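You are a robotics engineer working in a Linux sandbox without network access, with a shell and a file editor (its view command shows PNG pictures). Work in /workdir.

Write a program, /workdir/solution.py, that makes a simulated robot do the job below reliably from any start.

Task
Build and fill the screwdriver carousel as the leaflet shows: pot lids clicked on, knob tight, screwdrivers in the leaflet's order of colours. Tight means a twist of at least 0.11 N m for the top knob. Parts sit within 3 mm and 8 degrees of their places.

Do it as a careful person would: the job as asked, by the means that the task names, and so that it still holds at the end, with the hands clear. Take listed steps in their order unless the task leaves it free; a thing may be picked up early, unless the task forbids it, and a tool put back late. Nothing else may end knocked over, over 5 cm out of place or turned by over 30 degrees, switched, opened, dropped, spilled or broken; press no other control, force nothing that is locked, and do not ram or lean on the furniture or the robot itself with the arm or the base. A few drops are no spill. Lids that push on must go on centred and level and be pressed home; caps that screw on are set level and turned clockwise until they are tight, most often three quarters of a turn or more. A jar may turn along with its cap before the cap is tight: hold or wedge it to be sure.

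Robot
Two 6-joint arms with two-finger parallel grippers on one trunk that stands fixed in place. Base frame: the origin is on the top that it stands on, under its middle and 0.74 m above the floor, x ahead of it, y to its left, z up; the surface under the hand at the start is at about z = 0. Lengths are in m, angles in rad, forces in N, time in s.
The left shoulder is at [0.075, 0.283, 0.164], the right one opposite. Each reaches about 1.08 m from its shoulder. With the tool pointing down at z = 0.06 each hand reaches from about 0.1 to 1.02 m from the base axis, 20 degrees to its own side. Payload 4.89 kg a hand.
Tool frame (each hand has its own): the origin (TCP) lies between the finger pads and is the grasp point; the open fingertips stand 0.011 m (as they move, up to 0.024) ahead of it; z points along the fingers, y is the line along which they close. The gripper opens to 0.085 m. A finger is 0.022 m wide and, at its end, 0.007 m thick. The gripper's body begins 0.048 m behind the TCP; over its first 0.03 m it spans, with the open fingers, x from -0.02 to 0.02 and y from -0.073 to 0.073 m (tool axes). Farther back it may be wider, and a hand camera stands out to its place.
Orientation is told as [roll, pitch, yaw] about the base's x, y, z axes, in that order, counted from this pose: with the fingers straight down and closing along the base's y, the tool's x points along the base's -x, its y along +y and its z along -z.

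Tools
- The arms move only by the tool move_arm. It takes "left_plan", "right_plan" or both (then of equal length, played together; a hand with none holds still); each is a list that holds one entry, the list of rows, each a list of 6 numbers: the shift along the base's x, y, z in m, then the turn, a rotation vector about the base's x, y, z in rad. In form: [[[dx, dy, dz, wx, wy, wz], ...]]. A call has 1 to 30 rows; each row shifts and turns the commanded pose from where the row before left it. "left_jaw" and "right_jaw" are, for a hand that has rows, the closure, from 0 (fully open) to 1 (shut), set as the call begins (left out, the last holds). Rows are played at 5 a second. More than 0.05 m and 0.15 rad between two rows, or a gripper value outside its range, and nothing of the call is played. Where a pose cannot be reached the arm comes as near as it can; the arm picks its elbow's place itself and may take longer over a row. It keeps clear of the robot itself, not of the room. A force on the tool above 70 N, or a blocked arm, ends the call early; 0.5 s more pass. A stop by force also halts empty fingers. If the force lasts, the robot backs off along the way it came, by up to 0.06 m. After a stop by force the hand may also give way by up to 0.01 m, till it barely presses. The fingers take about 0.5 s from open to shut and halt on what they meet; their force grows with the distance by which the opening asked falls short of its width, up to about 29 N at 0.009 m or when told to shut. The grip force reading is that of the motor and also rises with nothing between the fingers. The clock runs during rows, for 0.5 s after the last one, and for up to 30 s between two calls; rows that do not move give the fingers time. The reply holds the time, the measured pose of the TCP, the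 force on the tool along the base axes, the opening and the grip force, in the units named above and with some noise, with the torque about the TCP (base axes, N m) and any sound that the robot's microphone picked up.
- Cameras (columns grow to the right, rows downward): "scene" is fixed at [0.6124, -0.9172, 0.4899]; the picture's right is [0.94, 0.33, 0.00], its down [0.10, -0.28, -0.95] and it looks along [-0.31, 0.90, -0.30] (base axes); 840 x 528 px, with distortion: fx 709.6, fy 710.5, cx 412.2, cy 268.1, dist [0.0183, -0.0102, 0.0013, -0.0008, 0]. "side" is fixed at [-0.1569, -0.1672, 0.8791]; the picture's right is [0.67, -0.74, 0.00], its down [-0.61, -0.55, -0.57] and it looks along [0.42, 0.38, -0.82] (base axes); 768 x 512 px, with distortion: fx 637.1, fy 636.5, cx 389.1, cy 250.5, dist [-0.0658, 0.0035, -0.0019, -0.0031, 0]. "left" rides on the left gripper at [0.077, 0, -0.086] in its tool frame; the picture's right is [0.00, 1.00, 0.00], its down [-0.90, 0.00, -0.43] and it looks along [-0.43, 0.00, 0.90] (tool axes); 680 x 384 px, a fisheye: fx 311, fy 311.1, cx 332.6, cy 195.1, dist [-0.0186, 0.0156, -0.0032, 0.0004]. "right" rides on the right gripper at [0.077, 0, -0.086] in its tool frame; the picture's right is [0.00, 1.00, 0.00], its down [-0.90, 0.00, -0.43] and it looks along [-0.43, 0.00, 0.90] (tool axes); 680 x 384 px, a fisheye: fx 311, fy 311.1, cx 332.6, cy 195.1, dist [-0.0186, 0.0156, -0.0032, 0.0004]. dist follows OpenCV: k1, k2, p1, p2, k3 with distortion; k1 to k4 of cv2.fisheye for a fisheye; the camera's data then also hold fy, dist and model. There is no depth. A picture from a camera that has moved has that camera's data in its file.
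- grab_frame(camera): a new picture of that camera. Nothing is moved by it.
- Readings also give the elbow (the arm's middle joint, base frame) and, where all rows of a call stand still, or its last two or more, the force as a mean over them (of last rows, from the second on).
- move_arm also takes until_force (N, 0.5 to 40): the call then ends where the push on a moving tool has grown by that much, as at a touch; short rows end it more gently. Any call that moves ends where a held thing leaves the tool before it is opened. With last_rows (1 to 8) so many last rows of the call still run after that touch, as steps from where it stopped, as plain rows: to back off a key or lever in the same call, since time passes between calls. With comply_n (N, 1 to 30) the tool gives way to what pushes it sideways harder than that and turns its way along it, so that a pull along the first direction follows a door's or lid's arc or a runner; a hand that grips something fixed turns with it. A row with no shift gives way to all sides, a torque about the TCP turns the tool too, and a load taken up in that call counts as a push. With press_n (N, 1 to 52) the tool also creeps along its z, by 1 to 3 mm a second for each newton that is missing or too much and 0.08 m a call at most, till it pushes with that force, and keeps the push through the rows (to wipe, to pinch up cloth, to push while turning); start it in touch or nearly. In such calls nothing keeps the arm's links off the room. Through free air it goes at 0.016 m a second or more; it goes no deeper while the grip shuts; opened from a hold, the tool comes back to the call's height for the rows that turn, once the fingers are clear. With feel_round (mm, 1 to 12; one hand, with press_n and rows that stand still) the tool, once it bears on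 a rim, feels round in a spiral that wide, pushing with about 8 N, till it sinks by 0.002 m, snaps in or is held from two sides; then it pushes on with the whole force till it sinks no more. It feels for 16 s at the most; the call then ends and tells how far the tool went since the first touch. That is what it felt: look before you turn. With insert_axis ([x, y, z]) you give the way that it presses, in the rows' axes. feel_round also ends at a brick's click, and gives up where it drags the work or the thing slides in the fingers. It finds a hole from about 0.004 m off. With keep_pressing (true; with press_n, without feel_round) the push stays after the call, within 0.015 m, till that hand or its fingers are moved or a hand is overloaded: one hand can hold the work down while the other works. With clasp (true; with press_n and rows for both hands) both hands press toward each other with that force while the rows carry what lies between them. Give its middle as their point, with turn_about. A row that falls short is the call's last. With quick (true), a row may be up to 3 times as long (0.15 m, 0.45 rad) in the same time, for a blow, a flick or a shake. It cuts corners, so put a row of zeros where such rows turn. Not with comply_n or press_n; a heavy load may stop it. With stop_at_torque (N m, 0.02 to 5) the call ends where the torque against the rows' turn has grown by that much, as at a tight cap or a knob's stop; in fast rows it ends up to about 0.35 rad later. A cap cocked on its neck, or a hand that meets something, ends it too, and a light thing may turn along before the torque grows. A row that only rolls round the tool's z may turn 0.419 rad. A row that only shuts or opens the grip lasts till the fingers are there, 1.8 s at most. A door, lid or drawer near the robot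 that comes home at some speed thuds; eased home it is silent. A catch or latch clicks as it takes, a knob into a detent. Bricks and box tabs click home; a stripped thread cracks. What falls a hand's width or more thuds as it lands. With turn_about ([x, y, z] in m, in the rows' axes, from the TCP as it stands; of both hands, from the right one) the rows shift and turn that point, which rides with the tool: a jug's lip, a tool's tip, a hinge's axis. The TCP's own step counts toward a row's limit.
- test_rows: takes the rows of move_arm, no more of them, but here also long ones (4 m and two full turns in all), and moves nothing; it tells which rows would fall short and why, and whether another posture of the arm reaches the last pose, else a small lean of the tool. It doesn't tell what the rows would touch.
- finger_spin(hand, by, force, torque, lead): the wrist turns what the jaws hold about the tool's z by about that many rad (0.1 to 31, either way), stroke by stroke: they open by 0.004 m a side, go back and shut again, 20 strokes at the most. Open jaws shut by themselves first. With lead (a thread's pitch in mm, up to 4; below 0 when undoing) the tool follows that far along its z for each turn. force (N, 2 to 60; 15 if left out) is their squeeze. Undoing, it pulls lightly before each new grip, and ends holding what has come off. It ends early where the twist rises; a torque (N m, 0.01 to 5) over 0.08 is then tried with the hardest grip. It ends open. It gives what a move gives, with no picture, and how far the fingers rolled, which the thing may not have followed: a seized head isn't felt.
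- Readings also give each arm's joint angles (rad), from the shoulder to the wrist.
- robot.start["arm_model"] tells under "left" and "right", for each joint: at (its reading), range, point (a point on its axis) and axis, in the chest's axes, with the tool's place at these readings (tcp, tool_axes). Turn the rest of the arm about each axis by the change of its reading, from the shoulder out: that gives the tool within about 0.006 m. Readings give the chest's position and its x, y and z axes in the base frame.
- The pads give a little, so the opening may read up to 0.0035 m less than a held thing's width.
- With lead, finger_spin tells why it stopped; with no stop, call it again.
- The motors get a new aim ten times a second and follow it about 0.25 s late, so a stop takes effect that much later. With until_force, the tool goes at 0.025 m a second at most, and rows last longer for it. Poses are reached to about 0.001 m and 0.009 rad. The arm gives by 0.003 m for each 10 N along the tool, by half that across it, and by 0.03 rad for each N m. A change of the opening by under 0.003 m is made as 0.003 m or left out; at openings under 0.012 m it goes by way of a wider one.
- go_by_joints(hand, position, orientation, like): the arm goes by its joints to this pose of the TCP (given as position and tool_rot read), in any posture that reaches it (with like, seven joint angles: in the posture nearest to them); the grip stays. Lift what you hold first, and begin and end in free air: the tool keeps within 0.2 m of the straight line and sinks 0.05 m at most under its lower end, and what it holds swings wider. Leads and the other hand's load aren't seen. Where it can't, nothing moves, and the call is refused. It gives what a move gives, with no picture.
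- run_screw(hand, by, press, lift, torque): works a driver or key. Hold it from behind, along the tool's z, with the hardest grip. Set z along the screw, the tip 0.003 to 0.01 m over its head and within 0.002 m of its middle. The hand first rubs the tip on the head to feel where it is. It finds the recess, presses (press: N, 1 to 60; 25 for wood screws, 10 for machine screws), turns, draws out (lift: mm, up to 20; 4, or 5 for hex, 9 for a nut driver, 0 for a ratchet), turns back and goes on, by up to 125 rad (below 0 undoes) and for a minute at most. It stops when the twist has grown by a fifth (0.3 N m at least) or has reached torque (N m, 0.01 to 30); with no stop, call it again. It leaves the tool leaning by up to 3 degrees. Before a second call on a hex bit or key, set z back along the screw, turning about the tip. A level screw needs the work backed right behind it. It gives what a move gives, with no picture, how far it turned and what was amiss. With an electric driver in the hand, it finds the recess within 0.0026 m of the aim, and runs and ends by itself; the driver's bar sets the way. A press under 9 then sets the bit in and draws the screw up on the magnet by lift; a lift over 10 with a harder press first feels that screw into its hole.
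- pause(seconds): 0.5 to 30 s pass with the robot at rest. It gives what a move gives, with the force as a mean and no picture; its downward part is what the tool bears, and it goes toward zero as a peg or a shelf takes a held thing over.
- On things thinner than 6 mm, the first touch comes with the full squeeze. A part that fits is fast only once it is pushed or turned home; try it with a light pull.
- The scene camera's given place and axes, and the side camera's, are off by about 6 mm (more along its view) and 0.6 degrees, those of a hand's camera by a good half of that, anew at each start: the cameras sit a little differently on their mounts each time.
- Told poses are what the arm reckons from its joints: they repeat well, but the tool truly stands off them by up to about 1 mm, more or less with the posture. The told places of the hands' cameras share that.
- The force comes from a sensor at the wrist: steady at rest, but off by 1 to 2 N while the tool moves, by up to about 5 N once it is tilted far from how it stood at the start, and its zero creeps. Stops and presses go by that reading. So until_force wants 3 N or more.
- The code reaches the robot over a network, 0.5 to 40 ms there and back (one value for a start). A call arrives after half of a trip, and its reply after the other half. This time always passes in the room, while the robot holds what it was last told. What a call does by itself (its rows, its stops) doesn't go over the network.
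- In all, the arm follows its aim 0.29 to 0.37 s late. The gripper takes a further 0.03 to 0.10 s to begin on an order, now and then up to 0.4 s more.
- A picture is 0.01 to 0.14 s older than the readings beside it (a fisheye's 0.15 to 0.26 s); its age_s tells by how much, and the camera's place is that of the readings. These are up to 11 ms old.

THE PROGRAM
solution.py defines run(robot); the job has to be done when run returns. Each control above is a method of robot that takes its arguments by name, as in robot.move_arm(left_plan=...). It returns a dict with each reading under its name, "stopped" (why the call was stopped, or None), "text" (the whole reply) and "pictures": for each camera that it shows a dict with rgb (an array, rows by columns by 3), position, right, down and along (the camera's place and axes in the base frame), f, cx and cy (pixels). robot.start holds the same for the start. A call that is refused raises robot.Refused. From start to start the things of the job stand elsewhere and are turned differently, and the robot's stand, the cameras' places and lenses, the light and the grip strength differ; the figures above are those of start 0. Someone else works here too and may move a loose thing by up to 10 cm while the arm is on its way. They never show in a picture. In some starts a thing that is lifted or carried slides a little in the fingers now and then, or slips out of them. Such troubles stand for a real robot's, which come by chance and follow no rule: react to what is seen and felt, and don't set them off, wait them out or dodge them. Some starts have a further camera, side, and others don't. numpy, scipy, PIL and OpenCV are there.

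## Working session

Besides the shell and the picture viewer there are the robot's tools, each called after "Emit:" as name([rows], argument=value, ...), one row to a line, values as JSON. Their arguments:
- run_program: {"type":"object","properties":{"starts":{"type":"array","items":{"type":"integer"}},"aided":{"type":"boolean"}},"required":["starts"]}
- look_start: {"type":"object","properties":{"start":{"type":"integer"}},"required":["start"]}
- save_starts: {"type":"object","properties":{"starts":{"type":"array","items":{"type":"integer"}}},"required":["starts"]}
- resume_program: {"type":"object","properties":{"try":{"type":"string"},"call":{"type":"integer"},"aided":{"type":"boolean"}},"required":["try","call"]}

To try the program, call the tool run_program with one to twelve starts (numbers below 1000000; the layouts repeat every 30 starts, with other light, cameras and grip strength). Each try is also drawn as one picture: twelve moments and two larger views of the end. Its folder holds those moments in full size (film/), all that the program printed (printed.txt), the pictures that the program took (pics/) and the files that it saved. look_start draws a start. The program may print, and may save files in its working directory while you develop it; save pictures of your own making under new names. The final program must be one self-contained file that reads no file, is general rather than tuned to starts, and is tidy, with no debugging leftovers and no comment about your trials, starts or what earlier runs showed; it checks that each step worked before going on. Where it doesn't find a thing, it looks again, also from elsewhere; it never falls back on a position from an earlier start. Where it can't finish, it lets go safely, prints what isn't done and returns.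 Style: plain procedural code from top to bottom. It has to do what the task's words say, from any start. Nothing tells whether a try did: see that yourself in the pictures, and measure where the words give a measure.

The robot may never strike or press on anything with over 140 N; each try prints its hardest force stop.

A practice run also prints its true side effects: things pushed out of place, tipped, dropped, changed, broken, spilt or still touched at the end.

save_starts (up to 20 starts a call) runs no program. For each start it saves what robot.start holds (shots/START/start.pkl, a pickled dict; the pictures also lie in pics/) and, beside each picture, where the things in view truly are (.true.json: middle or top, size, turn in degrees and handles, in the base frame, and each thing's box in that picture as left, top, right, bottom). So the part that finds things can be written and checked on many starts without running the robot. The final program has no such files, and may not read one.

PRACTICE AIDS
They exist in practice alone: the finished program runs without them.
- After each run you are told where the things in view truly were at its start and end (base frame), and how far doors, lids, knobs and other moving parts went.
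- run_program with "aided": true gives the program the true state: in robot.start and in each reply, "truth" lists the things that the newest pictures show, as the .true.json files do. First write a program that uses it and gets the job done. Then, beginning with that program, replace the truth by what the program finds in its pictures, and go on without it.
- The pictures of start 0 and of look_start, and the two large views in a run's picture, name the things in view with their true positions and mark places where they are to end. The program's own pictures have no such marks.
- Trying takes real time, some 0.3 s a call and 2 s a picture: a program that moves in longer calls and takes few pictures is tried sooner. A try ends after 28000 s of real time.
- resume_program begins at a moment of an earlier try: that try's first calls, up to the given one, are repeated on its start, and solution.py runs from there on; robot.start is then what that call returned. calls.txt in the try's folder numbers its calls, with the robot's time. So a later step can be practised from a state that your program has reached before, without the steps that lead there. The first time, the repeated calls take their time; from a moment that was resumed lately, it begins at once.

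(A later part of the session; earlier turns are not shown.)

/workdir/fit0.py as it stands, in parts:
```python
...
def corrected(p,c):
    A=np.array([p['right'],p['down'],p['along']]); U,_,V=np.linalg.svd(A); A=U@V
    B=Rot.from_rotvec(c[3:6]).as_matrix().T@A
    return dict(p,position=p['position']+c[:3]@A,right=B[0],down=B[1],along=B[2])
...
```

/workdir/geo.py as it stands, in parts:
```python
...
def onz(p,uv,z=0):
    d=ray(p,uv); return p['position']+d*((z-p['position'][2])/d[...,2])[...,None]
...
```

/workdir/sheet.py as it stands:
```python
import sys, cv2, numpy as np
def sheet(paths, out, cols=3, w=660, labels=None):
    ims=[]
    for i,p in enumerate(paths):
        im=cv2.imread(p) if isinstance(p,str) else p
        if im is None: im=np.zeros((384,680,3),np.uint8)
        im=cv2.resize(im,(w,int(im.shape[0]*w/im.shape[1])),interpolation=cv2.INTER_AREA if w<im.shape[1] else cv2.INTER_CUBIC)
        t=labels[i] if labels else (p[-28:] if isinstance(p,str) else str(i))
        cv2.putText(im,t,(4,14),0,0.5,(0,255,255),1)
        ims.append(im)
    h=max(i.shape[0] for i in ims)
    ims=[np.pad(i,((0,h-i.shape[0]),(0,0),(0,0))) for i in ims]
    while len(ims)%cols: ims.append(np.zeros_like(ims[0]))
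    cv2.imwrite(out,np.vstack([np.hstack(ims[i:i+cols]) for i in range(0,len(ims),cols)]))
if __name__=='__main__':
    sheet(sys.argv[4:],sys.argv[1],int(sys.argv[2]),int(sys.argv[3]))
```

```bash
cd /workdir && cat fit0.py cal0.py && ls runs && ls runs/006_start0 && cat shots/0/pics/000_side.true.json | head -c 2500
```

```text
from geo import *
from scipy.spatial.transform import Rotation as Rot
from scipy.optimize import least_squares
from scipy.ndimage import map_coordinates
np.set_printoptions(precision=2,suppress=True,linewidth=160)
def corrected(p,c):
    A=np.array([p['right'],p['down'],p['along']]); U,_,V=np.linalg.svd(A); A=U@V
    B=Rot.from_rotvec(c[3:6]).as_matrix().T@A
    return dict(p,position=p['position']+c[:3]@A,right=B[0],down=B[1],along=B[2])
def feats(p):
    if 'F' not in p:
        im=cv2.GaussianBlur(p['rgb'].astype(np.float32),(0,0),0.8)
        r,g,b=im[...,0],im[...,1],im[...,2]
        p['F']={'blue':b-r,'yellow':(r+g)/2-b,'dark':-im.mean(2),'light':im.mean(2)}
    return p['F']
def ring(p,c,r,z,side,n=72):
    a=np.arange(n)*2*np.pi/n; d=np.c_[np.cos(a),np.sin(a),0*a]
    P=np.array([c[0],c[1],z])+r*d
    v=p['position']-P; f=(v*d).sum(1)/np.linalg.norm(v,axis=1)
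    k={'all':f>-9,'far':f<0.0,'near':f>0.0}[side]
    return d[k]
def measure(p,P,d,feat,search):
    uv=project(p,P); t=project(p,P+1e-4*np.cross([0,0,1],d))-uv
    n=np.c_[t[:,1],-t[:,0]]; n/=np.linalg.norm(n,axis=1)[:,None]
    n*=np.sign(((project(p,P+1e-4*d)-uv)*n).sum(1))[:,None]
    s=np.arange(-search-1,search+1.01,0.5)
    q=uv[:,None]+s[None,:,None]*n[:,None]
    pr=map_coordinates(feats(p)[feat],[q[...,1],q[...,0]],order=1,mode='nearest')
    g=pr[:,:-2]-pr[:,2:]; k=np.clip(g.argmax(1),1,g.shape[1]-2); i=np.arange(len(k))
    a,b,c=g[i,k-1],g[i,k],g[i,k+1]
    off=s[k+1]+0.5*np.clip(0.5*(a-c)/(a-2*b+c-1e-9),-1,1)
    ok=(b>6)&(b>=a)&(b>=c)&(uv[:,0]>40)&(uv[:,0]<630)&(uv[:,1]>5)&(uv[:,1]<378)&~((uv[:,1]>225)&(np.abs(uv[:,0]-335)>95))
    return ok,uv+off[:,None]*n,n
from fit0 import *
d='runs/004_start0/'
names='tt_a tt_b knob_a knob_b pot_a pot_b lid_a lid_b sp_a sp_b sp_c foot col_a col_b disc_a disc_b sd_a brg'.split()
pics=[pickle.load(open(d+n+'.pkl','rb')) for n in names]
# name: centre, rings(r,z,side,feat)
M={'tt':([.45,.08],[(.068,.004,'far','blue'),(.068,0,'near','blue'),(.0055,.026,'all','dark')]),
   'foot':([.284,.112],[(.07,.008,'far','dark'),(.07,0,'near','dark')]),
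   'pot':([.338,-.02],[(.01,.024,'all','dark')]),'pot2':([.204,.001],[(.01,.024,'all','dark')]),
   'col':([.395,.209],[(.0055,.049,'all','dark'),(.011,.049,'all','light')]),
   'disc':([.416,.356],[(.058,.008,'all','light'),(.0055,.02,'all','dark')]),
   'brg':([.257,.428],[(.017,.009,'far','yellow'),(.017,0,'near','yellow'),(.0055,.009,'all','dark')]),
   'lid':([.1595,-.066],[(.0155,.008,'far','yellow'),(.0155,0,'near','yellow')]),
   'knob':([.492,-.044],[(.016,.018,'far','dark'),(.016,0,'near','dark')])}
x=[0.]*6; idx={}
for k,(c,rs) in M.items():
    idx[k]=len(x); x+=c
    for r in rs: x+=[r[0],r[1]]
x=np.array(x); x0=x.copy()
for it,(search,full) in enumerate([(12,0),(8,0),(5,0),(4,1),(3,1),(2,1),(2,1)]):
    obs=[]
    for j,p in enumerate(pics):
        feats(p); q=corrected(p,x[:6])
        for k,(c,rs) in M.items():
            i=idx[k]
            if np.linalg.norm(q['position']-np.r_[x[i:i+2],0])>0.3 or (it<2 and k not in('tt','foot')): continue
            for m,r in enumerate(rs):
                rr,z=x[i+2+2*m:i+4+2*m]
                dd=ring(q,x[i:i+2],rr,z,r[2],72 if rr>.03 else 24)
                if not len(dd): continue
                ok,uv,n=measure(q,np.r_[x[i:i+2],z]+rr*dd,dd,r[3],search)
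                if ok.sum()>5: obs.append((j,i,m,dd[ok],uv[ok],n[ok],k))
    def res(x,parts=False):
        Q=[corrected(p,x[:6]) for p in pics]
        o=[((project(Q[j],np.r_[x[i:i+2],x[i+3+2*m]]+x[i+2+2*m]*dd)-uv)*n).sum(1) for j,i,m,dd,uv,n,k in obs]
        if parts: return o
        w=np.ones(len(x))*(100 if full else 1e4); w[:6]=10
        for i in idx.values(): w[i:i+2]=10
        return np.r_[np.concatenate(o),(x-x0)*w]
    x=least_squares(res,x,loss='cauchy',f_scale=max(0.4,search/6),x_scale=1e-3,max_nfev=12).x
    print(it,np.median(np.abs(res(x))),x[:3]*1e3,np.degrees(x[3:6]))
for k,(c,rs) in M.items(): print(k,x[idx[k]:idx[k]+2+2*len(rs)]*1e3)
o=res(x,True)
for j,n in enumerate(names): print(n,[(b[6],b[2],round(float(np.median(np.abs(a))),2)) for a,b in zip(o,obs) if b[0]==j])
np.save('cal0.npy',x[:6])
003_start0
004_start0
005_start1
006_start0
006_start1
006_start10
006_start11
006_start2
006_start3
006_start4
006_start5
006_start6
006_start7
006_start8
006_start9
calls.txt
film
film.png
pics
printed.txt
solution.py
survey.pkl
{"time_s": 0.0, "things": [{"name": "carousel foot", "centre": [0.284, 0.112, 0.066], "size": [0.14, 0.14, 0.132], "yaw": -91.0, "tilt": 0, "foot_top_z": [0.0, 0.132], "box": [401, 252, 490, 339]}, {"name": "thrust bearing", "centre": [0.257, 0.428, 0.005], "size": [0.034, 0.034, 0.009], "yaw": -68.0, "tilt": 0, "foot_top_z": [0.0, 0.009], "box": [286, 196, 306, 214]}, {"name": "lower turntable", "centre": [0.45, 0.08, 0.013], "size": [0.136, 0.136, 0.026], "yaw": -98.0, "tilt": 0, "foot_top_z": [0.0, 0.026], "box": [482, 215, 562, 282]}, {"name": "screw pot", "centre": [0.204, 0.001, 0.012], "size": [0.028, 0.028, 0.024], "yaw": -152.0, "tilt": 0, "foot_top_z": [0.0, 0.024], "box": [459, 364, 480, 387]}, {"name": "screw pot", "centre":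 [0.124, 0.148, 0.012], "size": [0.028, 0.028, 0.024], "yaw": 164.0, "tilt": 0, "foot_top_z": [0.0, 0.024], "box": [349, 340, 368, 363]}, {"name": "screw pot", "centre": [0.338, -0.02, 0.012], "size": [0.028, 0.028, 0.024], "yaw": 102.0, "tilt": 0, "foot_top_z": [0.0, 0.024], "box": [523, 313, 543, 335]}, {"name": "column", "centre": [0.395, 0.209, 0.025], "size": [0.022, 0.022, 0.049], "yaw": -65.0, "tilt": 0, "foot_top_z": [0.0, 0.049], "box": [435, 204, 451, 232]}, {"name": "holder disc", "centre": [0.416, 0.356, 0.01], "size": [0.116, 0.116, 0.02], "yaw": 137.0, "tilt": 0, "foot_top_z": [0.0, 0.02], "box": [355, 151, 419, 202]}, {"name": "red screwdriver", "centre": [0.236, 0.311, 0.06], "size": [0.015, 0.015, 0.108], "yaw": -94.0, "tilt": 0, "foot_top_z": [0.006, 0.114], "box": [325, 205, 338, 238]}, {"name": "orange screwdriver", "centre": [0.189, 0.272, 0.06], "size": [0.015, 0.015, 0.108], "yaw": -94.0, "tilt": 0, "foot_top_z": [0.006, 0.114], "box": [320, 238, 333, 270]}, {"name": "yellow screwdriver", "centre": [0.229, 0.227, 0.06], "size": [0.015, 0.015, 0.108], "yaw": -94.0, "tilt": 0, "foot_top_z": [0.006, 0.114], "box": [362, 238, 373, 270]}, {"name": "green screwdriver", "centre": [0.195, 0.356, 0.06], "size": [0.015, 0.015, 0.108], "yaw": -94.0, "tilt": 0, "foot_top_z": [0.006, 0.114], "box": [285, 205, 300, 238]}, {"name": "teal screwdriver", "centre": [0.239, 0.352, 0.06], "size": [0.015, 0.015, 0.108], "yaw": -94.0, "tilt": 0, "foot_top_z": [0.006, 0.114], "box": [307, 190, 320, 224]}, {"name": "blue screwdriver", "centre": [0.192, 0.314, 0.06], "size": [0.015, 0.015, 0.108], "yaw": -94.0, "tilt": 0, "foot_top_z": [0.006, 0.114], "box": [302, 221, 316, 254]}, {"name": "purple screwdriver", "centre": [0.232
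```

View /workdir/start0/pics/000_side.png

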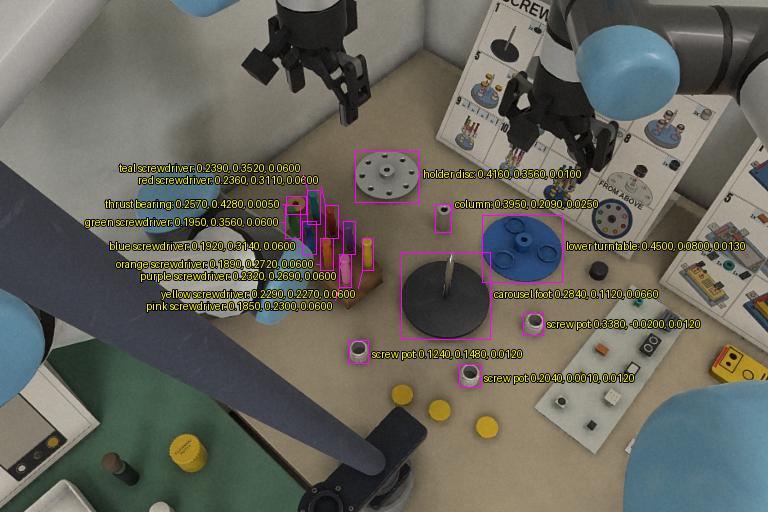

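```bash
cd /workdir && python3 -c "
import pickle
from sheet import sheet
P=pickle.load(open('runs/006_start0/survey.pkl','rb'))
sheet([p['rgb'][:,:,::-1].copy() for p in P],'v/a.png',3,660)
print({k:v for k,v in P[0].items() if k!='rgb'})
"; ls runs/003_start0 runs/003_start0/pics; cat runs/006_start0/calls.txt | cut -c1-200 | head -30
```

```text
{'position': array([ 0.4387, -0.1247,  0.3666]), 'right': array([-1.    ,  0.0052, -0.0015]), 'down': array([0.0045, 0.9533, 0.3022]), 'along': array([ 0.003 ,  0.3022, -0.9533]), 'f': 311.0, 'cx': 332.6, 'cy': 195.1, 'fy': 311.1, 'dist': array([-0.0186,  0.0156, -0.0032,  0.0004]), 'model': 'fisheye', 'age_s': 0.21}
runs/003_start0:
all.pkl
calls.txt
film
film.png
p_-15_155.pkl
p_-15_240.pkl
p_-15_70.pkl
p_190_155.pkl
p_190_240.pkl
p_190_70.pkl
p_295_155.pkl
p_295_240.pkl
p_295_70.pkl
p_90_155.pkl
p_90_240.pkl
p_90_70.pkl
pics
printed.txt
solution.py

runs/003_start0/pics:
000_left.json
000_left.png
000_right.json
000_right.png
000_scene.json
000_scene.png
000_side.json
000_side.png
003_right.json
003_right.png
006_right.json
006_right.png
008_right.json
008_right.png
010_right.json
010_right.png
013_right.json
013_right.png
015_right.json
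015_right.png
017_right.json
017_right.png
022_left.json
022_left.png
025_left.json
025_left.png
027_left.json
027_left.png
029_left.json
029_left.png
032_left.json
032_left.png
034_left.json
034_left.png
035_scene.json
035_scene.png
1 6.3 s move_arm
2 11.0 s move_arm
3 14.4 s move_arm
4 14.5 s grab_frame
5 16.5 s move_arm
6 16.6 s grab_frame
7 18.6 s move_arm
8 18.7 s grab_frame
9 20.6 s move_arm
10 20.6 s grab_frame
11 22.4 s move_arm
12 22.5 s grab_frame
13 24.6 s move_arm
14 24.6 s grab_frame
15 26.7 s move_arm
16 26.7 s grab_frame
17 30.0 s move_arm
18 30.0 s grab_frame
19 35.7 s move_arm
20 35.7 s grab_frame
```

View /workdir/v/a.png

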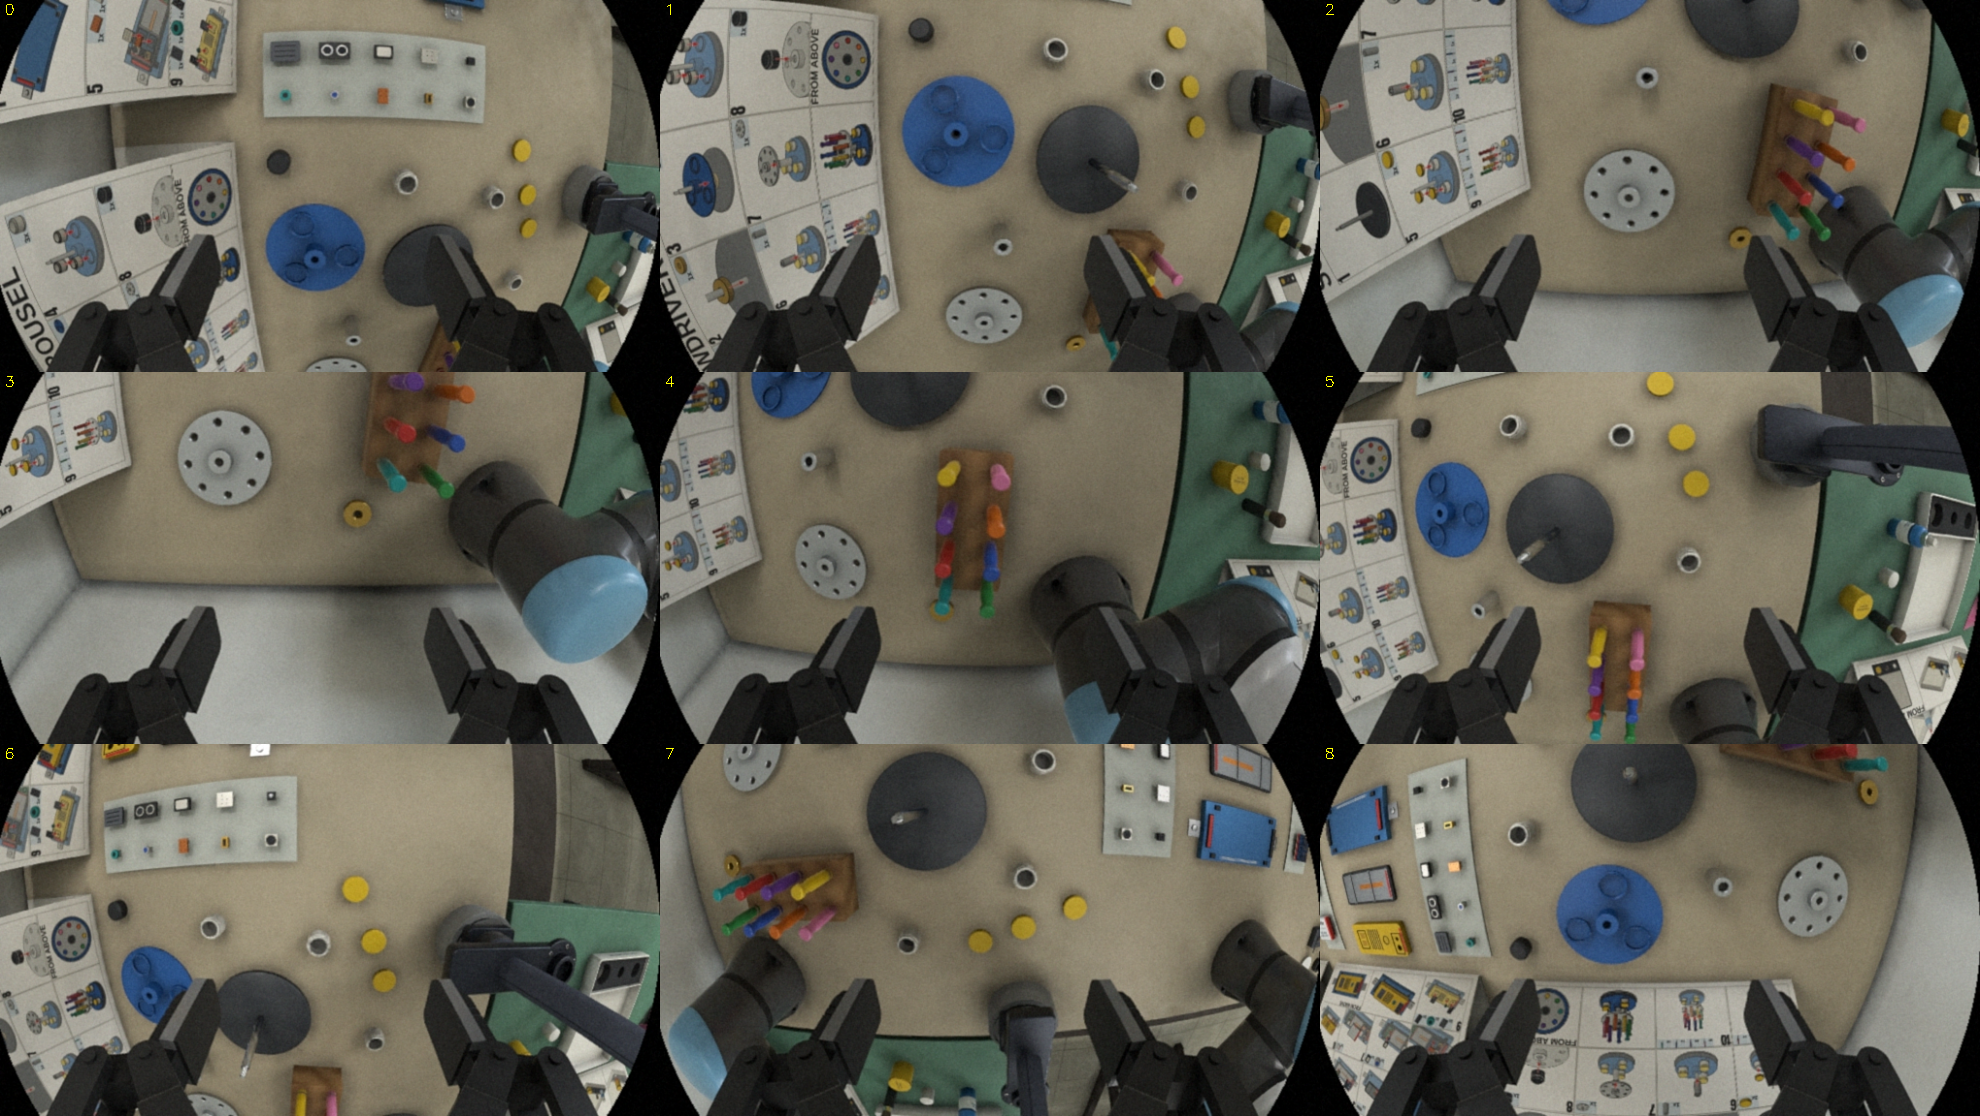

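```bash
cd /workdir && python3 cal0.py | head -18 && python3 - <<'E'
import json
for t in json.load(open('shots/0/pics/000_side.true.json'))['things']: print(t['name'],t['centre'],t['yaw'])
from fit0 import *
P=pickle.load(open('runs/006_start0/survey.pkl','rb')); c=np.load('cal0.npy')
k=680/660
def at(i,u,v,z):
    return onz(corrected(P[i],c),[(u-(i%3)*660)*k,(v-(i//3)*372)*k],z)
for uv in [(980,941),(1023,928),(1075,907)]: print(at(7,*uv,0.008)*1000)
E
```

```text
0 0.2803933590989636 [-0.18  1.83  5.2 ] [ 0.06  0.16 -0.16]
1 0.18743118562992953 [-0.28  2.01  5.1 ] [ 0.06  0.2  -0.16]
2 0.2501695306665228 [-0.12  1.6   5.27] [ 0.    0.15 -0.16]
3 0.20868083661683695 [-0.15  1.82  5.08] [ 0.01  0.16 -0.17]
4 0.20612248712675757 [-0.16  1.81  5.12] [ 0.02  0.16 -0.16]
5 0.1909414508970069 [-0.18  1.82  5.11] [ 0.02  0.16 -0.16]
6 0.19581835921122984 [-0.19  1.82  5.11] [ 0.02  0.17 -0.16]
tt [449.45  79.93  67.72   4.85  67.43   1.25   5.22  26.94]
foot [284.01 111.59  69.9   11.06  69.78   3.72]
pot [337.11 -20.67  10.27  24.81]
pot2 [203.69   0.84  10.1   24.84]
col [394.72 208.44   5.18  49.11  10.84  49.55]
disc [415.4  355.72  57.94   9.43   5.21  20.95]
brg [255.66 431.79  16.97   8.84  17.51   0.75   5.32   8.16]
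lid [160.06 -65.89  15.28   9.71  15.33   2.26]
knob [491.76 -44.49  13.92  18.05  13.75   1.45]
tt_a [('tt', 0, 0.11), ('tt', 1, 0.26), ('tt', 2, 0.32), ('foot', 0, 0.09), ('foot', 1, 0.34), ('pot', 0, 0.07), ('knob', 0, 0.1)]
tt_b [('tt', 0, 0.14), ('tt', 1, 0.23), ('tt', 2, 0.25), ('foot', 0, 0.11), ('foot', 1, 0.61), ('pot', 0, 0.63), ('col', 0, 1.89), ('col', 1, 0.37), ('knob', 0, 0.03)]
carousel foot [0.284, 0.112, 0.066] -91.0
thrust bearing [0.257, 0.428, 0.005] -68.0
lower turntable [0.45, 0.08, 0.013] -98.0
screw pot [0.204, 0.001, 0.012] -152.0
screw pot [0.124, 0.148, 0.012] 164.0
screw pot [0.338, -0.02, 0.012] 102.0
column [0.395, 0.209, 0.025] -65.0
holder disc [0.416, 0.356, 0.01] 137.0
red screwdriver [0.236, 0.311, 0.06] -94.0
orange screwdriver [0.189, 0.272, 0.06] -94.0
yellow screwdriver [0.229, 0.227, 0.06] -94.0
green screwdriver [0.195, 0.356, 0.06] -94.0
teal screwdriver [0.239, 0.352, 0.06] -94.0
blue screwdriver [0.192, 0.314, 0.06] -94.0
purple screwdriver [0.232, 0.269, 0.06] -94.0
pink screwdriver [0.185, 0.23, 0.06] -94.0
[117.89  55.81   8.  ]
[134.12   0.65   8.  ]
[160.85 -65.88   8.  ]
```

```bash
cd /workdir && python3 -c "
import pickle,cv2
from geo import *
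from sheet import sheet
import glob
print(glob.glob('runs/003_start0/*.pkl'))
ims=[pickle.load(open(f,'rb'))['rgb'][:,:,::-1][::-1,::-1].copy() for f in ['runs/003_start0/p_%d_%d.pkl'%(a,b) for b in (240,155,70) for a in (295,190,90,-15)]]
sheet(ims,'v/a.png',3,660)
"; ls v
```

```text
['runs/003_start0/p_190_240.pkl', 'runs/003_start0/p_295_70.pkl', 'runs/003_start0/p_190_70.pkl', 'runs/003_start0/p_90_70.pkl', 'runs/003_start0/p_90_240.pkl', 'runs/003_start0/p_-15_155.pkl', 'runs/003_start0/p_-15_70.pkl', 'runs/003_start0/p_-15_240.pkl', 'runs/003_start0/p_295_240.pkl', 'runs/003_start0/p_190_155.pkl', 'runs/003_start0/all.pkl', 'runs/003_start0/p_90_155.pkl', 'runs/003_start0/p_295_155.pkl']
a.png
all.png
b.png
```

```bash
cd /workdir && cat > xlib.py <<'E'
import numpy as np, cv2, pickle, time
from scipy.spatial.transform import Rotation as Rot
np.set_printoptions(precision=4,suppress=True,linewidth=170)
R0=np.diag([-1.,1,-1])
S={}
LOG=open('log.txt','a')
def log(*a): print(*a,file=LOG,flush=True)
def Rof(rpy): return Rot.from_euler('xyz',rpy).as_matrix()@R0
def pose(h='right'): return np.array(S['r'][h+'_position']),Rof(S['r'][h+'_tool_rot'])
def extra(r): return [l for l in r['text'].split('\n') if not l.startswith(('left_','right_','chest','t:'))]
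def show(tag=''):
    r=S['r']; h='right'; log(tag,'t',r['t'],np.round(np.array(r[h+'_position'])*1e3,1),np.round(np.degrees(r[h+'_tool_rot']),1),'F',r[h+'_contact_force'],'T',r[h+'_wrist_torque'],'w',r[h+'_width'],r[h+'_grip_force'],r['stopped'] or '',extra(r) or '')
def init(robot):
    S['robot']=robot; S['r']=robot.start; S['cmd']=pose()
def call(name,tag='',**kw):
    S['r']=getattr(S['robot'],name)(**kw); show(name+' '+tag); S['cmd']=pose(); return S['r']
def go(p,R=None,jaw=None,step=0.04,still=1,tag='',**kw):
    p0,Ra=S['cmd']
    Rb=Ra if R is None else R
    p=np.array(p,float)
    d=p-p0; w=Rot.from_matrix(Rb@Ra.T).as_rotvec()
    n=int(max(1,np.ceil(np.linalg.norm(d)/step),np.ceil(np.linalg.norm(w)/0.14)))
    rows=[list(map(float,np.r_[d/n,w/n]))]*n+[[0.]*6]*still
    while rows:
        a={'right_plan':[rows[:30]]}; rows=rows[30:]
        if jaw is not None: a['right_jaw']=float(jaw)
        S['r']=S['robot'].move_arm(**a,**kw)
        if S['r']['stopped']: break
    S['cmd']=(p,Rb)
    if S['r']['stopped'] or kw: S['cmd']=(pose()[0],Rb)
    show('go %s %s %s'%(tag,np.round(p*1e3,1),kw or ''))
    return S['r']
def rel(d,**kw): return go(S['cmd'][0]+np.array(d),**kw)
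def jaw(w,n=2):
    S['r']=S['robot'].move_arm(right_plan=[[[0.]*6]*n],right_jaw=float(np.clip(1-w/0.085,0,1))); show('jaw %.4f'%w)
def J(w): return float(np.clip(1-w/0.085,0,1))
def snap(c,name=None):
    r=S['robot'].grab_frame(camera=c)
    p=r['pictures'][c]
    if name: pickle.dump(p,open(name+'.pkl','wb')); cv2.imwrite(name+'.png',p['rgb'][:,:,::-1])
    return p
def fk(h,q):
    m=S['robot'].start['arm_model'][h]
    T=np.eye(4)
    for i in range(7):
        p=np.array(m['point'][i]);a=np.array(m['axis'][i])
        if not a.any(): continue
        R=Rot.from_rotvec(a/np.linalg.norm(a)*(q[i]-m['at'][i])).as_matrix()
        A=np.eye(4);A[:3,:3]=R;A[:3,3]=p-R@p
        T=T@A
    return T[:3,:3]@np.array(m['tcp'])+T[:3,3]+[0,0,0.164], T[:3,:3]@np.array(m['tool_axes']).T
def joints(h,q1):
    q0=np.array(S['r'][h+'_joint angles']); q1=np.array(q1,float)
    n=int(np.ceil(np.abs(q1-q0).max()/0.06))
    P=[fk(h,q0+(q1-q0)*t) for t in np.linspace(0,1,n+1)]
    rows=[list(map(float,np.r_[b[0]-a[0],Rot.from_matrix(b[1]@a[1].T).as_rotvec()])) for a,b in zip(P,P[1:])]
    while rows:
        S['r']=S['robot'].move_arm(**{h+'_plan':[rows[:30]]}); rows=rows[30:]
def park():
    joints('left',[0,0,0,0.4,0.4,np.pi/2,0])
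    joints('left',[1.2,0,0,0.3,0.3,np.pi/2,0])
def lean(az,tilt):
    return Rot.from_euler('z',az,degrees=True).as_matrix()@Rot.from_euler('y',-tilt,degrees=True).as_matrix()@R0
def tip(w): return 0.0245-0.0135*(w/0.085)**2.2
E
cat > t1.py <<'E'
def run(robot):
    init(robot); park()
    F=np.array([.284,.1116,0])
    B=np.array([.257,.428,0])
    R=lean(135,28); z=R[:,2]
    off=0.013
    g=B+[0,0,0.0085]-off*z
    go([g[0],g[1],.22],R,jaw=J(.05))
    go(g+[0,0,.04],R,still=2); snap('right','b0');
    go(g,R,until_force=6); snap('right','b1'); snap('side','b1s'); snap('scene','b1c')
    jaw(0); o=B-pose()[0]
    rel([0,0,.2]); snap('right','b2')
    R2=lean(90,28); o=R2@R.T@o
    go(F+[0,0,.2]-o,R2)
    go(F+[0,0,.137]-o,R2,still=2); snap('right','b3'); snap('scene','b3c')
    for zz in (.122,.112,.10,.07,.05,.03,.008):
        r=go(F+[0,0,zz]-o,R2,until_force=6,step=0.005)
        log('part z',pose()[0][2]+o[2])
        if r['stopped']: break
    snap('right','b4'); snap('scene','b4c'); snap('side','b4s')
    jaw(.046)
    rel(-0.05*R2[:,2]); rel([0,0,.17]); snap('right','b5')
    T=np.array([.4495,.0799,0])
    R=lean(52,28); z=R[:,2]
    g=T+[0,0,0.016]-0.010*z
    go([g[0],g[1],.22],R,jaw=J(.040))
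    go(g+[0,0,.04],R,still=2); snap('right','t0');
    go(g,R,until_force=6); snap('right','t1'); snap('scene','t1c')
    jaw(0); o=T-pose()[0]
    rel([0,0,.16]); snap('right','t2');snap('scene','t2c')
    R2=lean(90,28); o=R2@R.T@o
    go(F+[0,0,.16]-o,R2)
    go(F+[0,0,.137]-o,R2,still=2); snap('right','t3')
    for zz in (.122,.112,.10,.07,.05,.03,.016):
        r=go(F+[0,0,zz]-o,R2,until_force=6,step=0.005)
        log('part z',pose()[0][2]+o[2])
        if r['stopped']: break
    snap('right','t4'); snap('scene','t4c'); snap('side','t4s')
    jaw(.04)
    rel(-0.05*R2[:,2]); rel([0,0,.13]); snap('right','t5')
E
cat xlib.py t1.py > solution.py
```

```text
(no output)
```

Emit:
run_program(starts=[0])

```text
start 0: the program ran to its end; ended at 61 s after 50 calls; force stops 0; side effects: none; picture: runs/007_start0/film.png
truly, at the start (base frame, m): carousel foot middle [0.284, 0.112, 0.066], turned -91.0 degrees; thrust bearing middle [0.257, 0.428, 0.005], turned -68.0 degrees; lower turntable middle [0.45, 0.08, 0.013], turned -98.0 degrees; screw pot middle [0.204, 0.001, 0.012], turned -152.0 degrees; screw pot middle [0.124, 0.148, 0.012], turned 164.0 degrees; screw pot middle [0.338, -0.02, 0.012], turned 102.0 degrees; column middle [0.395, 0.209, 0.025], turned -65.0 degrees; holder disc middle [0.416, 0.356, 0.01], turned 137.0 degrees; red screwdriver middle [0.236, 0.311, 0.06], turned -94.0 degrees; orange screwdriver middle [0.189, 0.272, 0.06], turned -94.0 degrees; yellow screwdriver middle [0.229, 0.227, 0.06], turned -94.0 degrees; green screwdriver middle [0.195, 0.356, 0.06], turned -94.0 degrees; teal screwdriver middle [0.239, 0.352, 0.06], turned -94.0 degrees; blue screwdriver middle [0.192, 0.314, 0.06], turned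 -94.0 degrees; purple screwdriver middle [0.232, 0.269, 0.06], turned -94.0 degrees; pink screwdriver middle [0.185, 0.23, 0.06], turned -94.0 degrees
truly, at the end (base frame, m): carousel foot middle [0.284, 0.112, 0.066], turned -91.0 degrees; thrust bearing middle [0.284, 0.112, 0.017], turned -113.0 degrees; lower turntable middle [0.284, 0.112, 0.034], turned -64.0 degrees; screw pot middle [0.204, 0.001, 0.012], turned -152.0 degrees; screw pot middle [0.124, 0.148, 0.012], turned 164.0 degrees; screw pot middle [0.338, -0.02, 0.012], turned 102.0 degrees; column middle [0.395, 0.209, 0.025], turned -65.0 degrees; holder disc middle [0.416, 0.356, 0.01], turned 137.0 degrees; red screwdriver middle [0.234, 0.31, 0.06], turned -94.0 degrees; orange screwdriver middle [0.188, 0.271, 0.06], turned -94.0 degrees; yellow screwdriver middle [0.229, 0.226, 0.06], turned -94.0 degrees; green screwdriver middle [0.194, 0.355, 0.06], turned -94.0 degrees; teal screwdriver middle [0.237, 0.352, 0.06], turned -94.0 degrees; blue screwdriver middle [0.191, 0.313, 0.06], turned -94.0 degrees; purple screwdriver middle [0.232, 0.268, 0.06], turned -94.0 degrees; pink screwdriver middle [0.185, 0.229, 0.06], turned -94.0 degrees
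```

```bash
cd /workdir && cut -c1-260 runs/007_start0/log.txt; cd runs/007_start0; python3 ../../sheet.py ../../v/a.png 3 660 b0.png b1.png b1s.png b3.png b4.png b4c.png t1.png t3.png t4c.png
```

```text
go  [261.3 423.7 220. ]  t 15.4 [260.5 423.8 220. ] [  0.2 -28.  134.7] F [-0.7, 0.1, -0.6] T [0.03, -0.06, -0.04] w 0.05 0.1  ["right joints allow a turn about the tool's z of: [4.189, -1.745]"]
go  [261.3 423.7  60. ]  t 17.5 [260.9 423.8  59.5] [ -0.2 -27.8 134.9] F [-1.0, 0.6, -0.2] T [-0.06, -0.11, -0.02] w 0.05 0.0  ["right joints allow a turn about the tool's z of: [4.189, -1.745]"]
go  [261.3 423.7  20. ] {'until_force': 6} t 19.9 [260.6 424.   26.5] [  0.4 -27.7 134.7] F [-0.7, 0.6, -0.2] T [0.02, -0.04, -0.05] w 0.05 0.1 stopped in row 2 (right hand): the force on the tool changed by as much as was asked; the commanded pose now lies on
jaw 0.0000 t 22.0 [260.7 423.9  26.6] [  0.3 -27.7 134.7] F [-1.0, 0.0, -0.5] T [0.03, -0.06, -0.05] w 0.0311 29.1  ["right joints allow a turn about the tool's z of: [4.189, -1.745]"]
go  [260.6 424.  226.5]  t 23.9 [260.6 423.8 226.8] [  0.3 -27.7 134.7] F [-1.3, 0.3, -1.3] T [0.0, -0.13, -0.07] w 0.0311 28.8  ["right joints allow a turn about the tool's z of: [4.189, -1.745]"]
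go  [283.7 106.1 226.6]  t 26.4 [283.6 106.  226.8] [  0.4 -27.8  89.7] F [-0.8, 0.5, -1.3] T [-0.05, -0.08, -0.03] w 0.0311 28.4  ["right joints allow a turn about the tool's z of: [3.665, -2.269]"]
go  [283.7 106.1 163.6]  t 27.9 [283.7 106.4 163.8] [  0.  -27.9  90. ] F [-0.3, 0.3, -0.8] T [-0.05, -0.04, 0.01] w 0.0311 28.5  ["right joints allow a turn about the tool's z of: [3.665, -2.269]"]
go  [283.7 106.1 148.6] {'until_force': 6} t 29.6 [283.8 106.7 148.4] [  0.  -27.9  90. ] F [-0.8, 0.3, -0.4] T [-0.08, -0.09, -0.02] w 0.0311 29.0  ["right joints allow a turn about the tool's z of: [3.665, -2.269]"]
part z 0.1218
go  [283.7 106.1 138.6] {'until_force': 6} t 30.9 [284.1 105.5 138.8] [  0.  -27.9  90. ] F [-0.1, 0.5, -0.6] T [-0.04, -0.05, 0.0] w 0.0311 28.7  ["right joints allow a turn about the tool's z of: [3.665, -2.269]"]
part z 0.11220000000000001
go  [283.7 106.1 126.6] {'until_force': 6} t 32.4 [284.2 106.3 126.7] [ -0.1 -27.8  90. ] F [1.4, -1.5, -0.2] T [-0.11, -0.07, -0.01] w 0.0311 28.5  ["right joints allow a turn about the tool's z of: [3.665, -2.269]"]
part z 0.10010000000000001
go  [283.7 106.1  96.6] {'until_force': 6} t 34.8 [284.1 106.2  96.7] [ -0.2 -27.9  90. ] F [0.7, 0.3, -0.4] T [-0.08, -0.03, 0.0] w 0.0311 28.7 stopped in row 8 (right hand): the force on the tool changed by as much as was asked; the commanded pose now lies o
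part z 0.0701
jaw 0.0460 t 36.2 [284.1 106.1  96.6] [ -0.2 -27.9  90. ] F [0.0, 0.5, 0.0] T [-0.09, 0.01, 0.03] w 0.0455 0.0  ["right joints allow a turn about the tool's z of: [3.665, -2.269]"]
go  [284.1  82.7 140.8]  t 37.5 [284.2  82.8 141.1] [ -0.2 -27.9  90. ] F [-0.3, 0.6, -0.2] T [-0.09, -0.02, -0.02] w 0.0455 0.0  ["right joints allow a turn about the tool's z of: [3.665, -2.269]"]
go  [284.1  82.7 310.8]  t 39.4 [283.4  82.3 311.8] [ -0.2 -27.8  90. ] F [-0.6, 0.4, -0.2] T [-0.07, -0.05, -0.03] w 0.0455 0.1  ["right joints allow a turn about the tool's z of: [3.665, -2.269]"]
go  [446.6  76.2 220. ]  t 41.3 [446.9  76.3 219.6] [ -0.2 -28.   52.1] F [0.6, 0.3, 0.0] T [-0.08, 0.08, 0.07] w 0.0395 0.0  ["right joints allow a turn about the tool's z of: [3.142, -2.793]"]
go  [446.6  76.2  64.8]  t 43.1 [446.6  76.1  64.9] [ -0.2 -28.   52.1] F [0.1, -0.1, 0.0] T [-0.02, 0.03, 0.06] w 0.0395 0.1  ["right joints allow a turn about the tool's z of: [3.142, -2.793]"]
go  [446.6  76.2  24.8] {'until_force': 6} t 45.7 [446.7  76.2  29.5] [ -0.1 -28.   52.1] F [0.3, 0.4, 0.5] T [-0.07, 0.09, 0.06] w 0.0395 0.4 stopped in row 2 (right hand): the force on the tool changed by as much as was asked; the commanded pose now lies on 
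jaw 0.0000 t 47.1 [446.8  76.3  30.6] [ -0.2 -28.1  52.1] F [0.7, 0.4, 2.4] T [-0.06, 0.17, 0.07] w 0.0269 29.1  ["right joints allow a turn about the tool's z of: [3.142, -2.793]"]
go  [446.7  76.2 189.5]  t 48.8 [446.8  75.9 189.4] [ -0.2 -28.   52.1] F [0.3, 0.0, -1.2] T [-0.02, 0.04, 0.05] w 0.0269 28.8  ["right joints allow a turn about the tool's z of: [3.142, -2.793]"]
go  [284.1 107.1 190.6]  t 50.7 [284.2 107.2 190.4] [ -0.4 -28.1  90.1] F [0.0, 0.4, -1.5] T [-0.02, 0.01, 0.02] w 0.0269 28.9  ["right joints allow a turn about the tool's z of: [3.665, -2.269]"]
go  [284.1 107.1 167.6]  t 52.0 [284.1 107.6 167.1] [ -0.4 -28.1  90. ] F [-0.4, 0.8, -0.9] T [-0.13, -0.04, 0.01] w 0.0269 28.7  ["right joints allow a turn about the tool's z of: [3.665, -2.269]"]
go  [284.1 107.1 152.6] {'until_force': 6} t 53.7 [284.2 107.5 152.2] [ -0.5 -28.1  90. ] F [-0.8, 0.4, -0.7] T [-0.1, -0.08, -0.03] w 0.0269 28.7  ["right joints allow a turn about the tool's z of: [3.665, -2.269]"]
part z 0.1216
go  [284.1 107.1 142.6] {'until_force': 6} t 55.0 [283.9 106.1 142.5] [ -0.5 -28.   90. ] F [0.9, -0.5, -1.0] T [-0.21, -0.04, 0.0] w 0.0269 28.8  ["right joints allow a turn about the tool's z of: [3.665, -2.269]"]
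part z 0.11189999999999999
go  [284.1 107.1 130.6] {'until_force': 6} t 56.5 [284.3 106.3 132.8] [ -0.4 -28.1  90. ] F [-0.6, -0.7, -1.7] T [-0.02, -0.06, -0.01] w 0.0269 29.0 stopped in row 4 (right hand): the force on the tool changed by as much as was asked; the commanded pose now li
part z 0.1022
jaw 0.0400 t 58.0 [284.3 106.3 132.8] [ -0.4 -28.1  90. ] F [-0.4, 0.2, -0.6] T [-0.01, -0.02, 0.0] w 0.0399 0.0  ["right joints allow a turn about the tool's z of: [3.665, -2.269]", 'heard: thud']
go  [284.3  82.8 176.9]  t 59.2 [284.6  83.2 177.5] [ -0.4 -28.1  90. ] F [-0.4, 0.5, -0.6] T [-0.04, -0.04, -0.03] w 0.0399 0.0  ["right joints allow a turn about the tool's z of: [3.665, -2.269]"]
go  [284.3  82.8 306.9]  t 60.9 [284.2  83.  307. ] [ -0.4 -28.1  90. ] F [-0.7, 0.2, -0.6] T [-0.01, -0.07, -0.03] w 0.0399 0.0  ["right joints allow a turn about the tool's z of: [3.665, -2.269]"]
```

View /workdir/v/a.png

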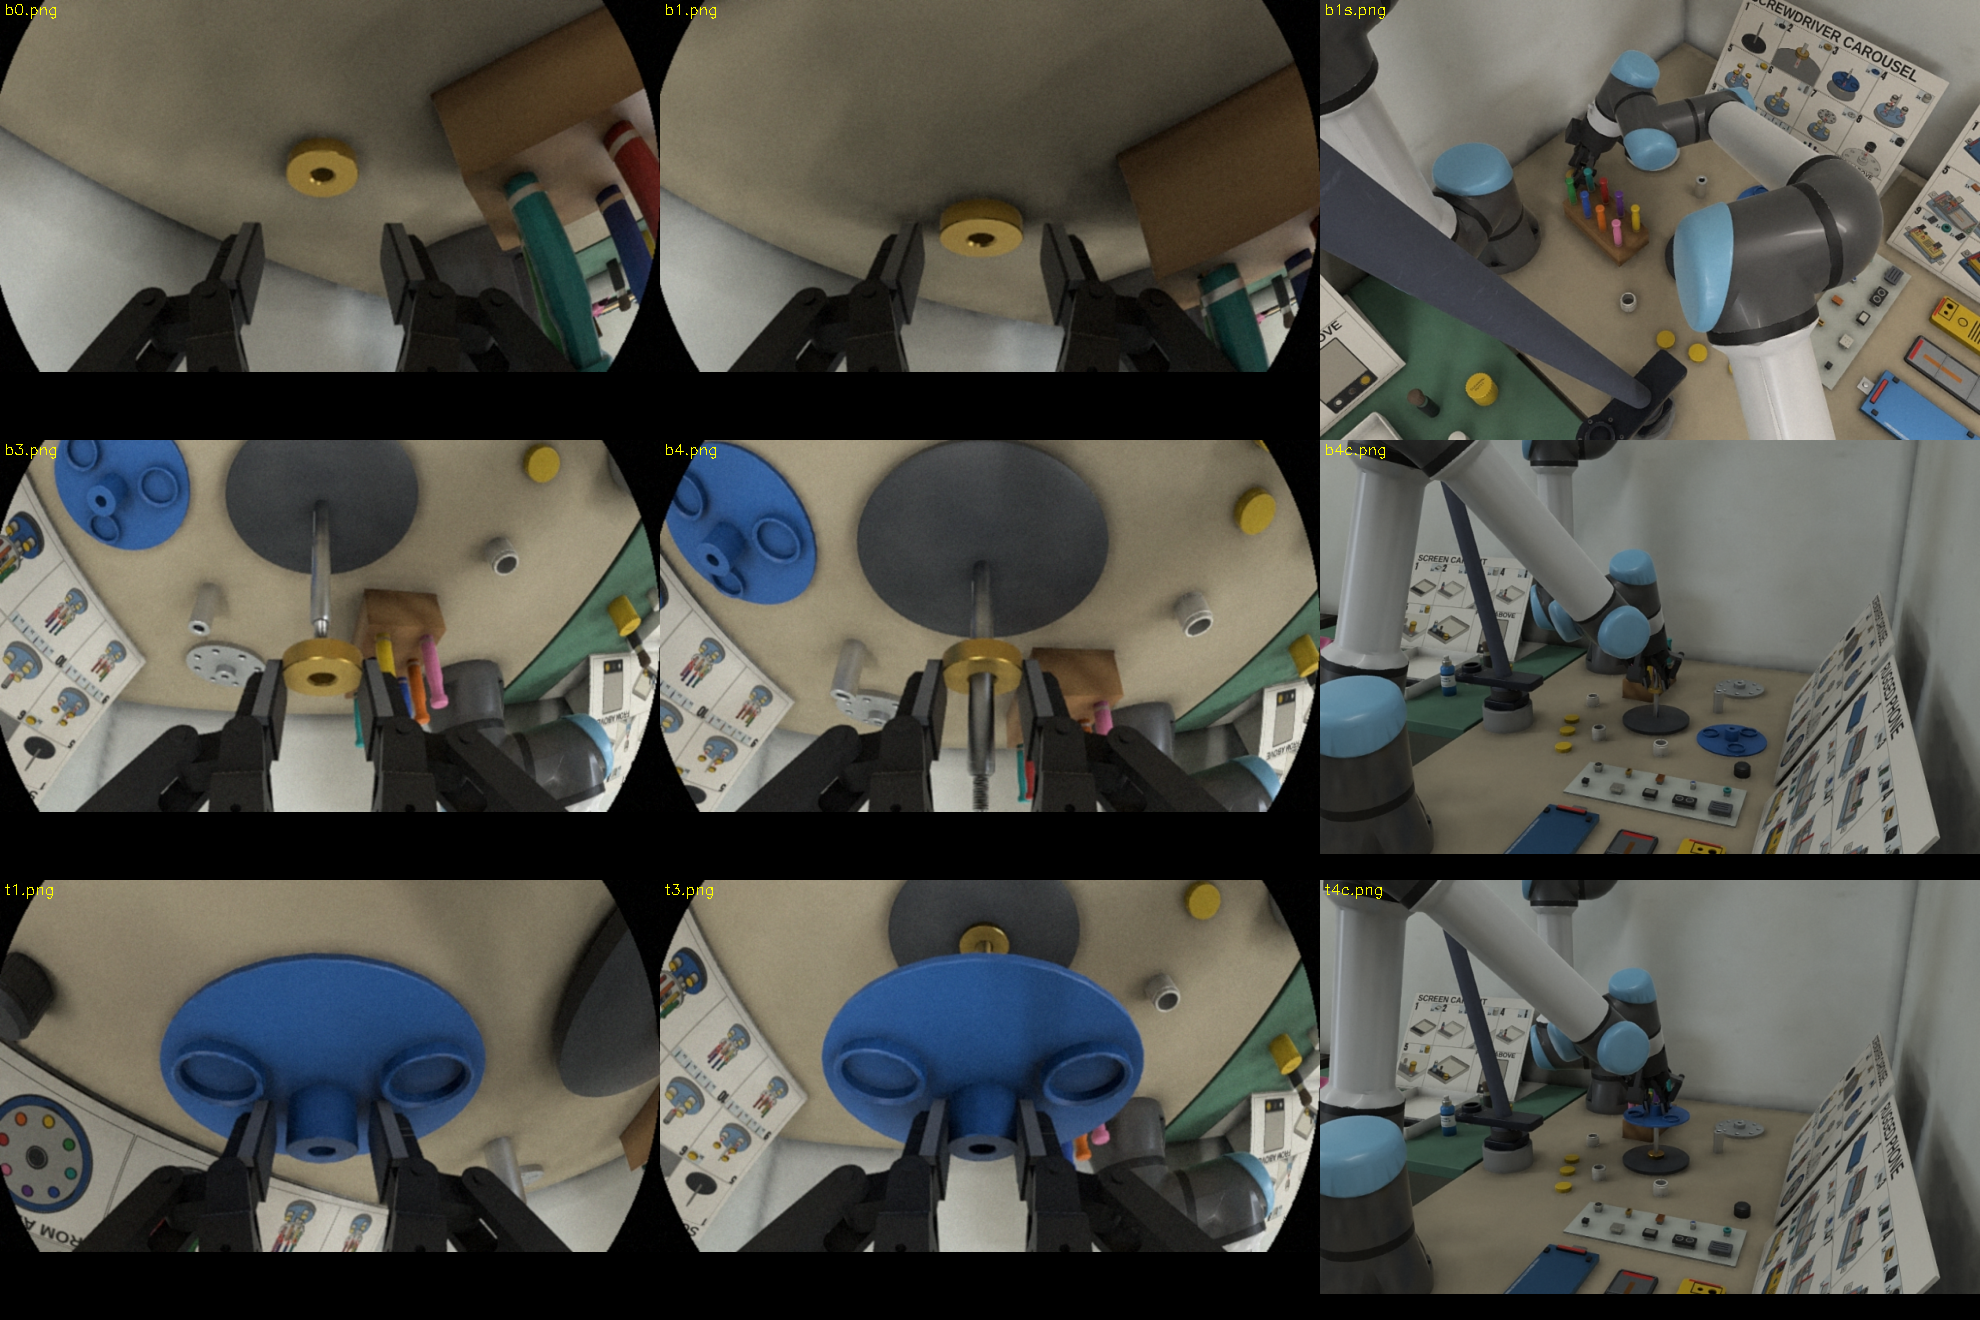

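```bash
cd /workdir && sed -n 13,22p runs/007_start0/calls.txt; sed -n 36,46p runs/007_start0/calls.txt; grep -m1 "stopped in" runs/007_start0/log.txt | cut -c200-700
sed -i "s/if not l.startswith(('left_','right_','chest','t:'))/if not l.startswith(('left_','right_','chest','t:','right joints allow','stopped in'))/; s/r\['stopped'\] or '',/(r['stopped'] or '')[:300].replace('the force on the tool changed by as much as was asked','TOUCH'),/" xlib.py
cat > t1.py <<'E'
def run(robot):
    init(robot)
    S['cmd']=(np.array([.2837,.1061,.1486]),lean(90,28))
    for k in range(11):
        r=rel([0,0,-.01],step=.005,still=2)
        if r['right_contact_force'][2]>20: break
    snap('right','b4'); snap('scene','b4c')
    for k in range(4):
        r=rel([0,0,-.001],step=.005,still=2)
        if r['right_contact_force'][2]>8: break
E
cat xlib.py t1.py > solution.py
```

```text
13 26.4 s move_arm
14 27.9 s move_arm
15 27.9 s grab_frame
16 27.9 s grab_frame
17 29.6 s move_arm
18 30.9 s move_arm
19 32.4 s move_arm
20 34.8 s move_arm
21 34.8 s grab_frame
22 34.9 s grab_frame
36 48.8 s grab_frame
37 48.8 s grab_frame
38 50.7 s move_arm
39 52.0 s move_arm
40 52.0 s grab_frame
41 53.7 s move_arm
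42 55.0 s move_arm
43 56.5 s move_arm
44 56.5 s grab_frame
45 56.6 s grab_frame
46 56.6 s grab_frame
anged by as much as was asked; the commanded pose now lies on the row's line, as far along as the tool got ["right joints allow a turn about the tool's z of: [4.189, -1.745]", "stopped in row 2 (right hand): the force on the tool changed by as much as was asked; the commanded pose now lies on the row's line, as far along as the tool got"]
```

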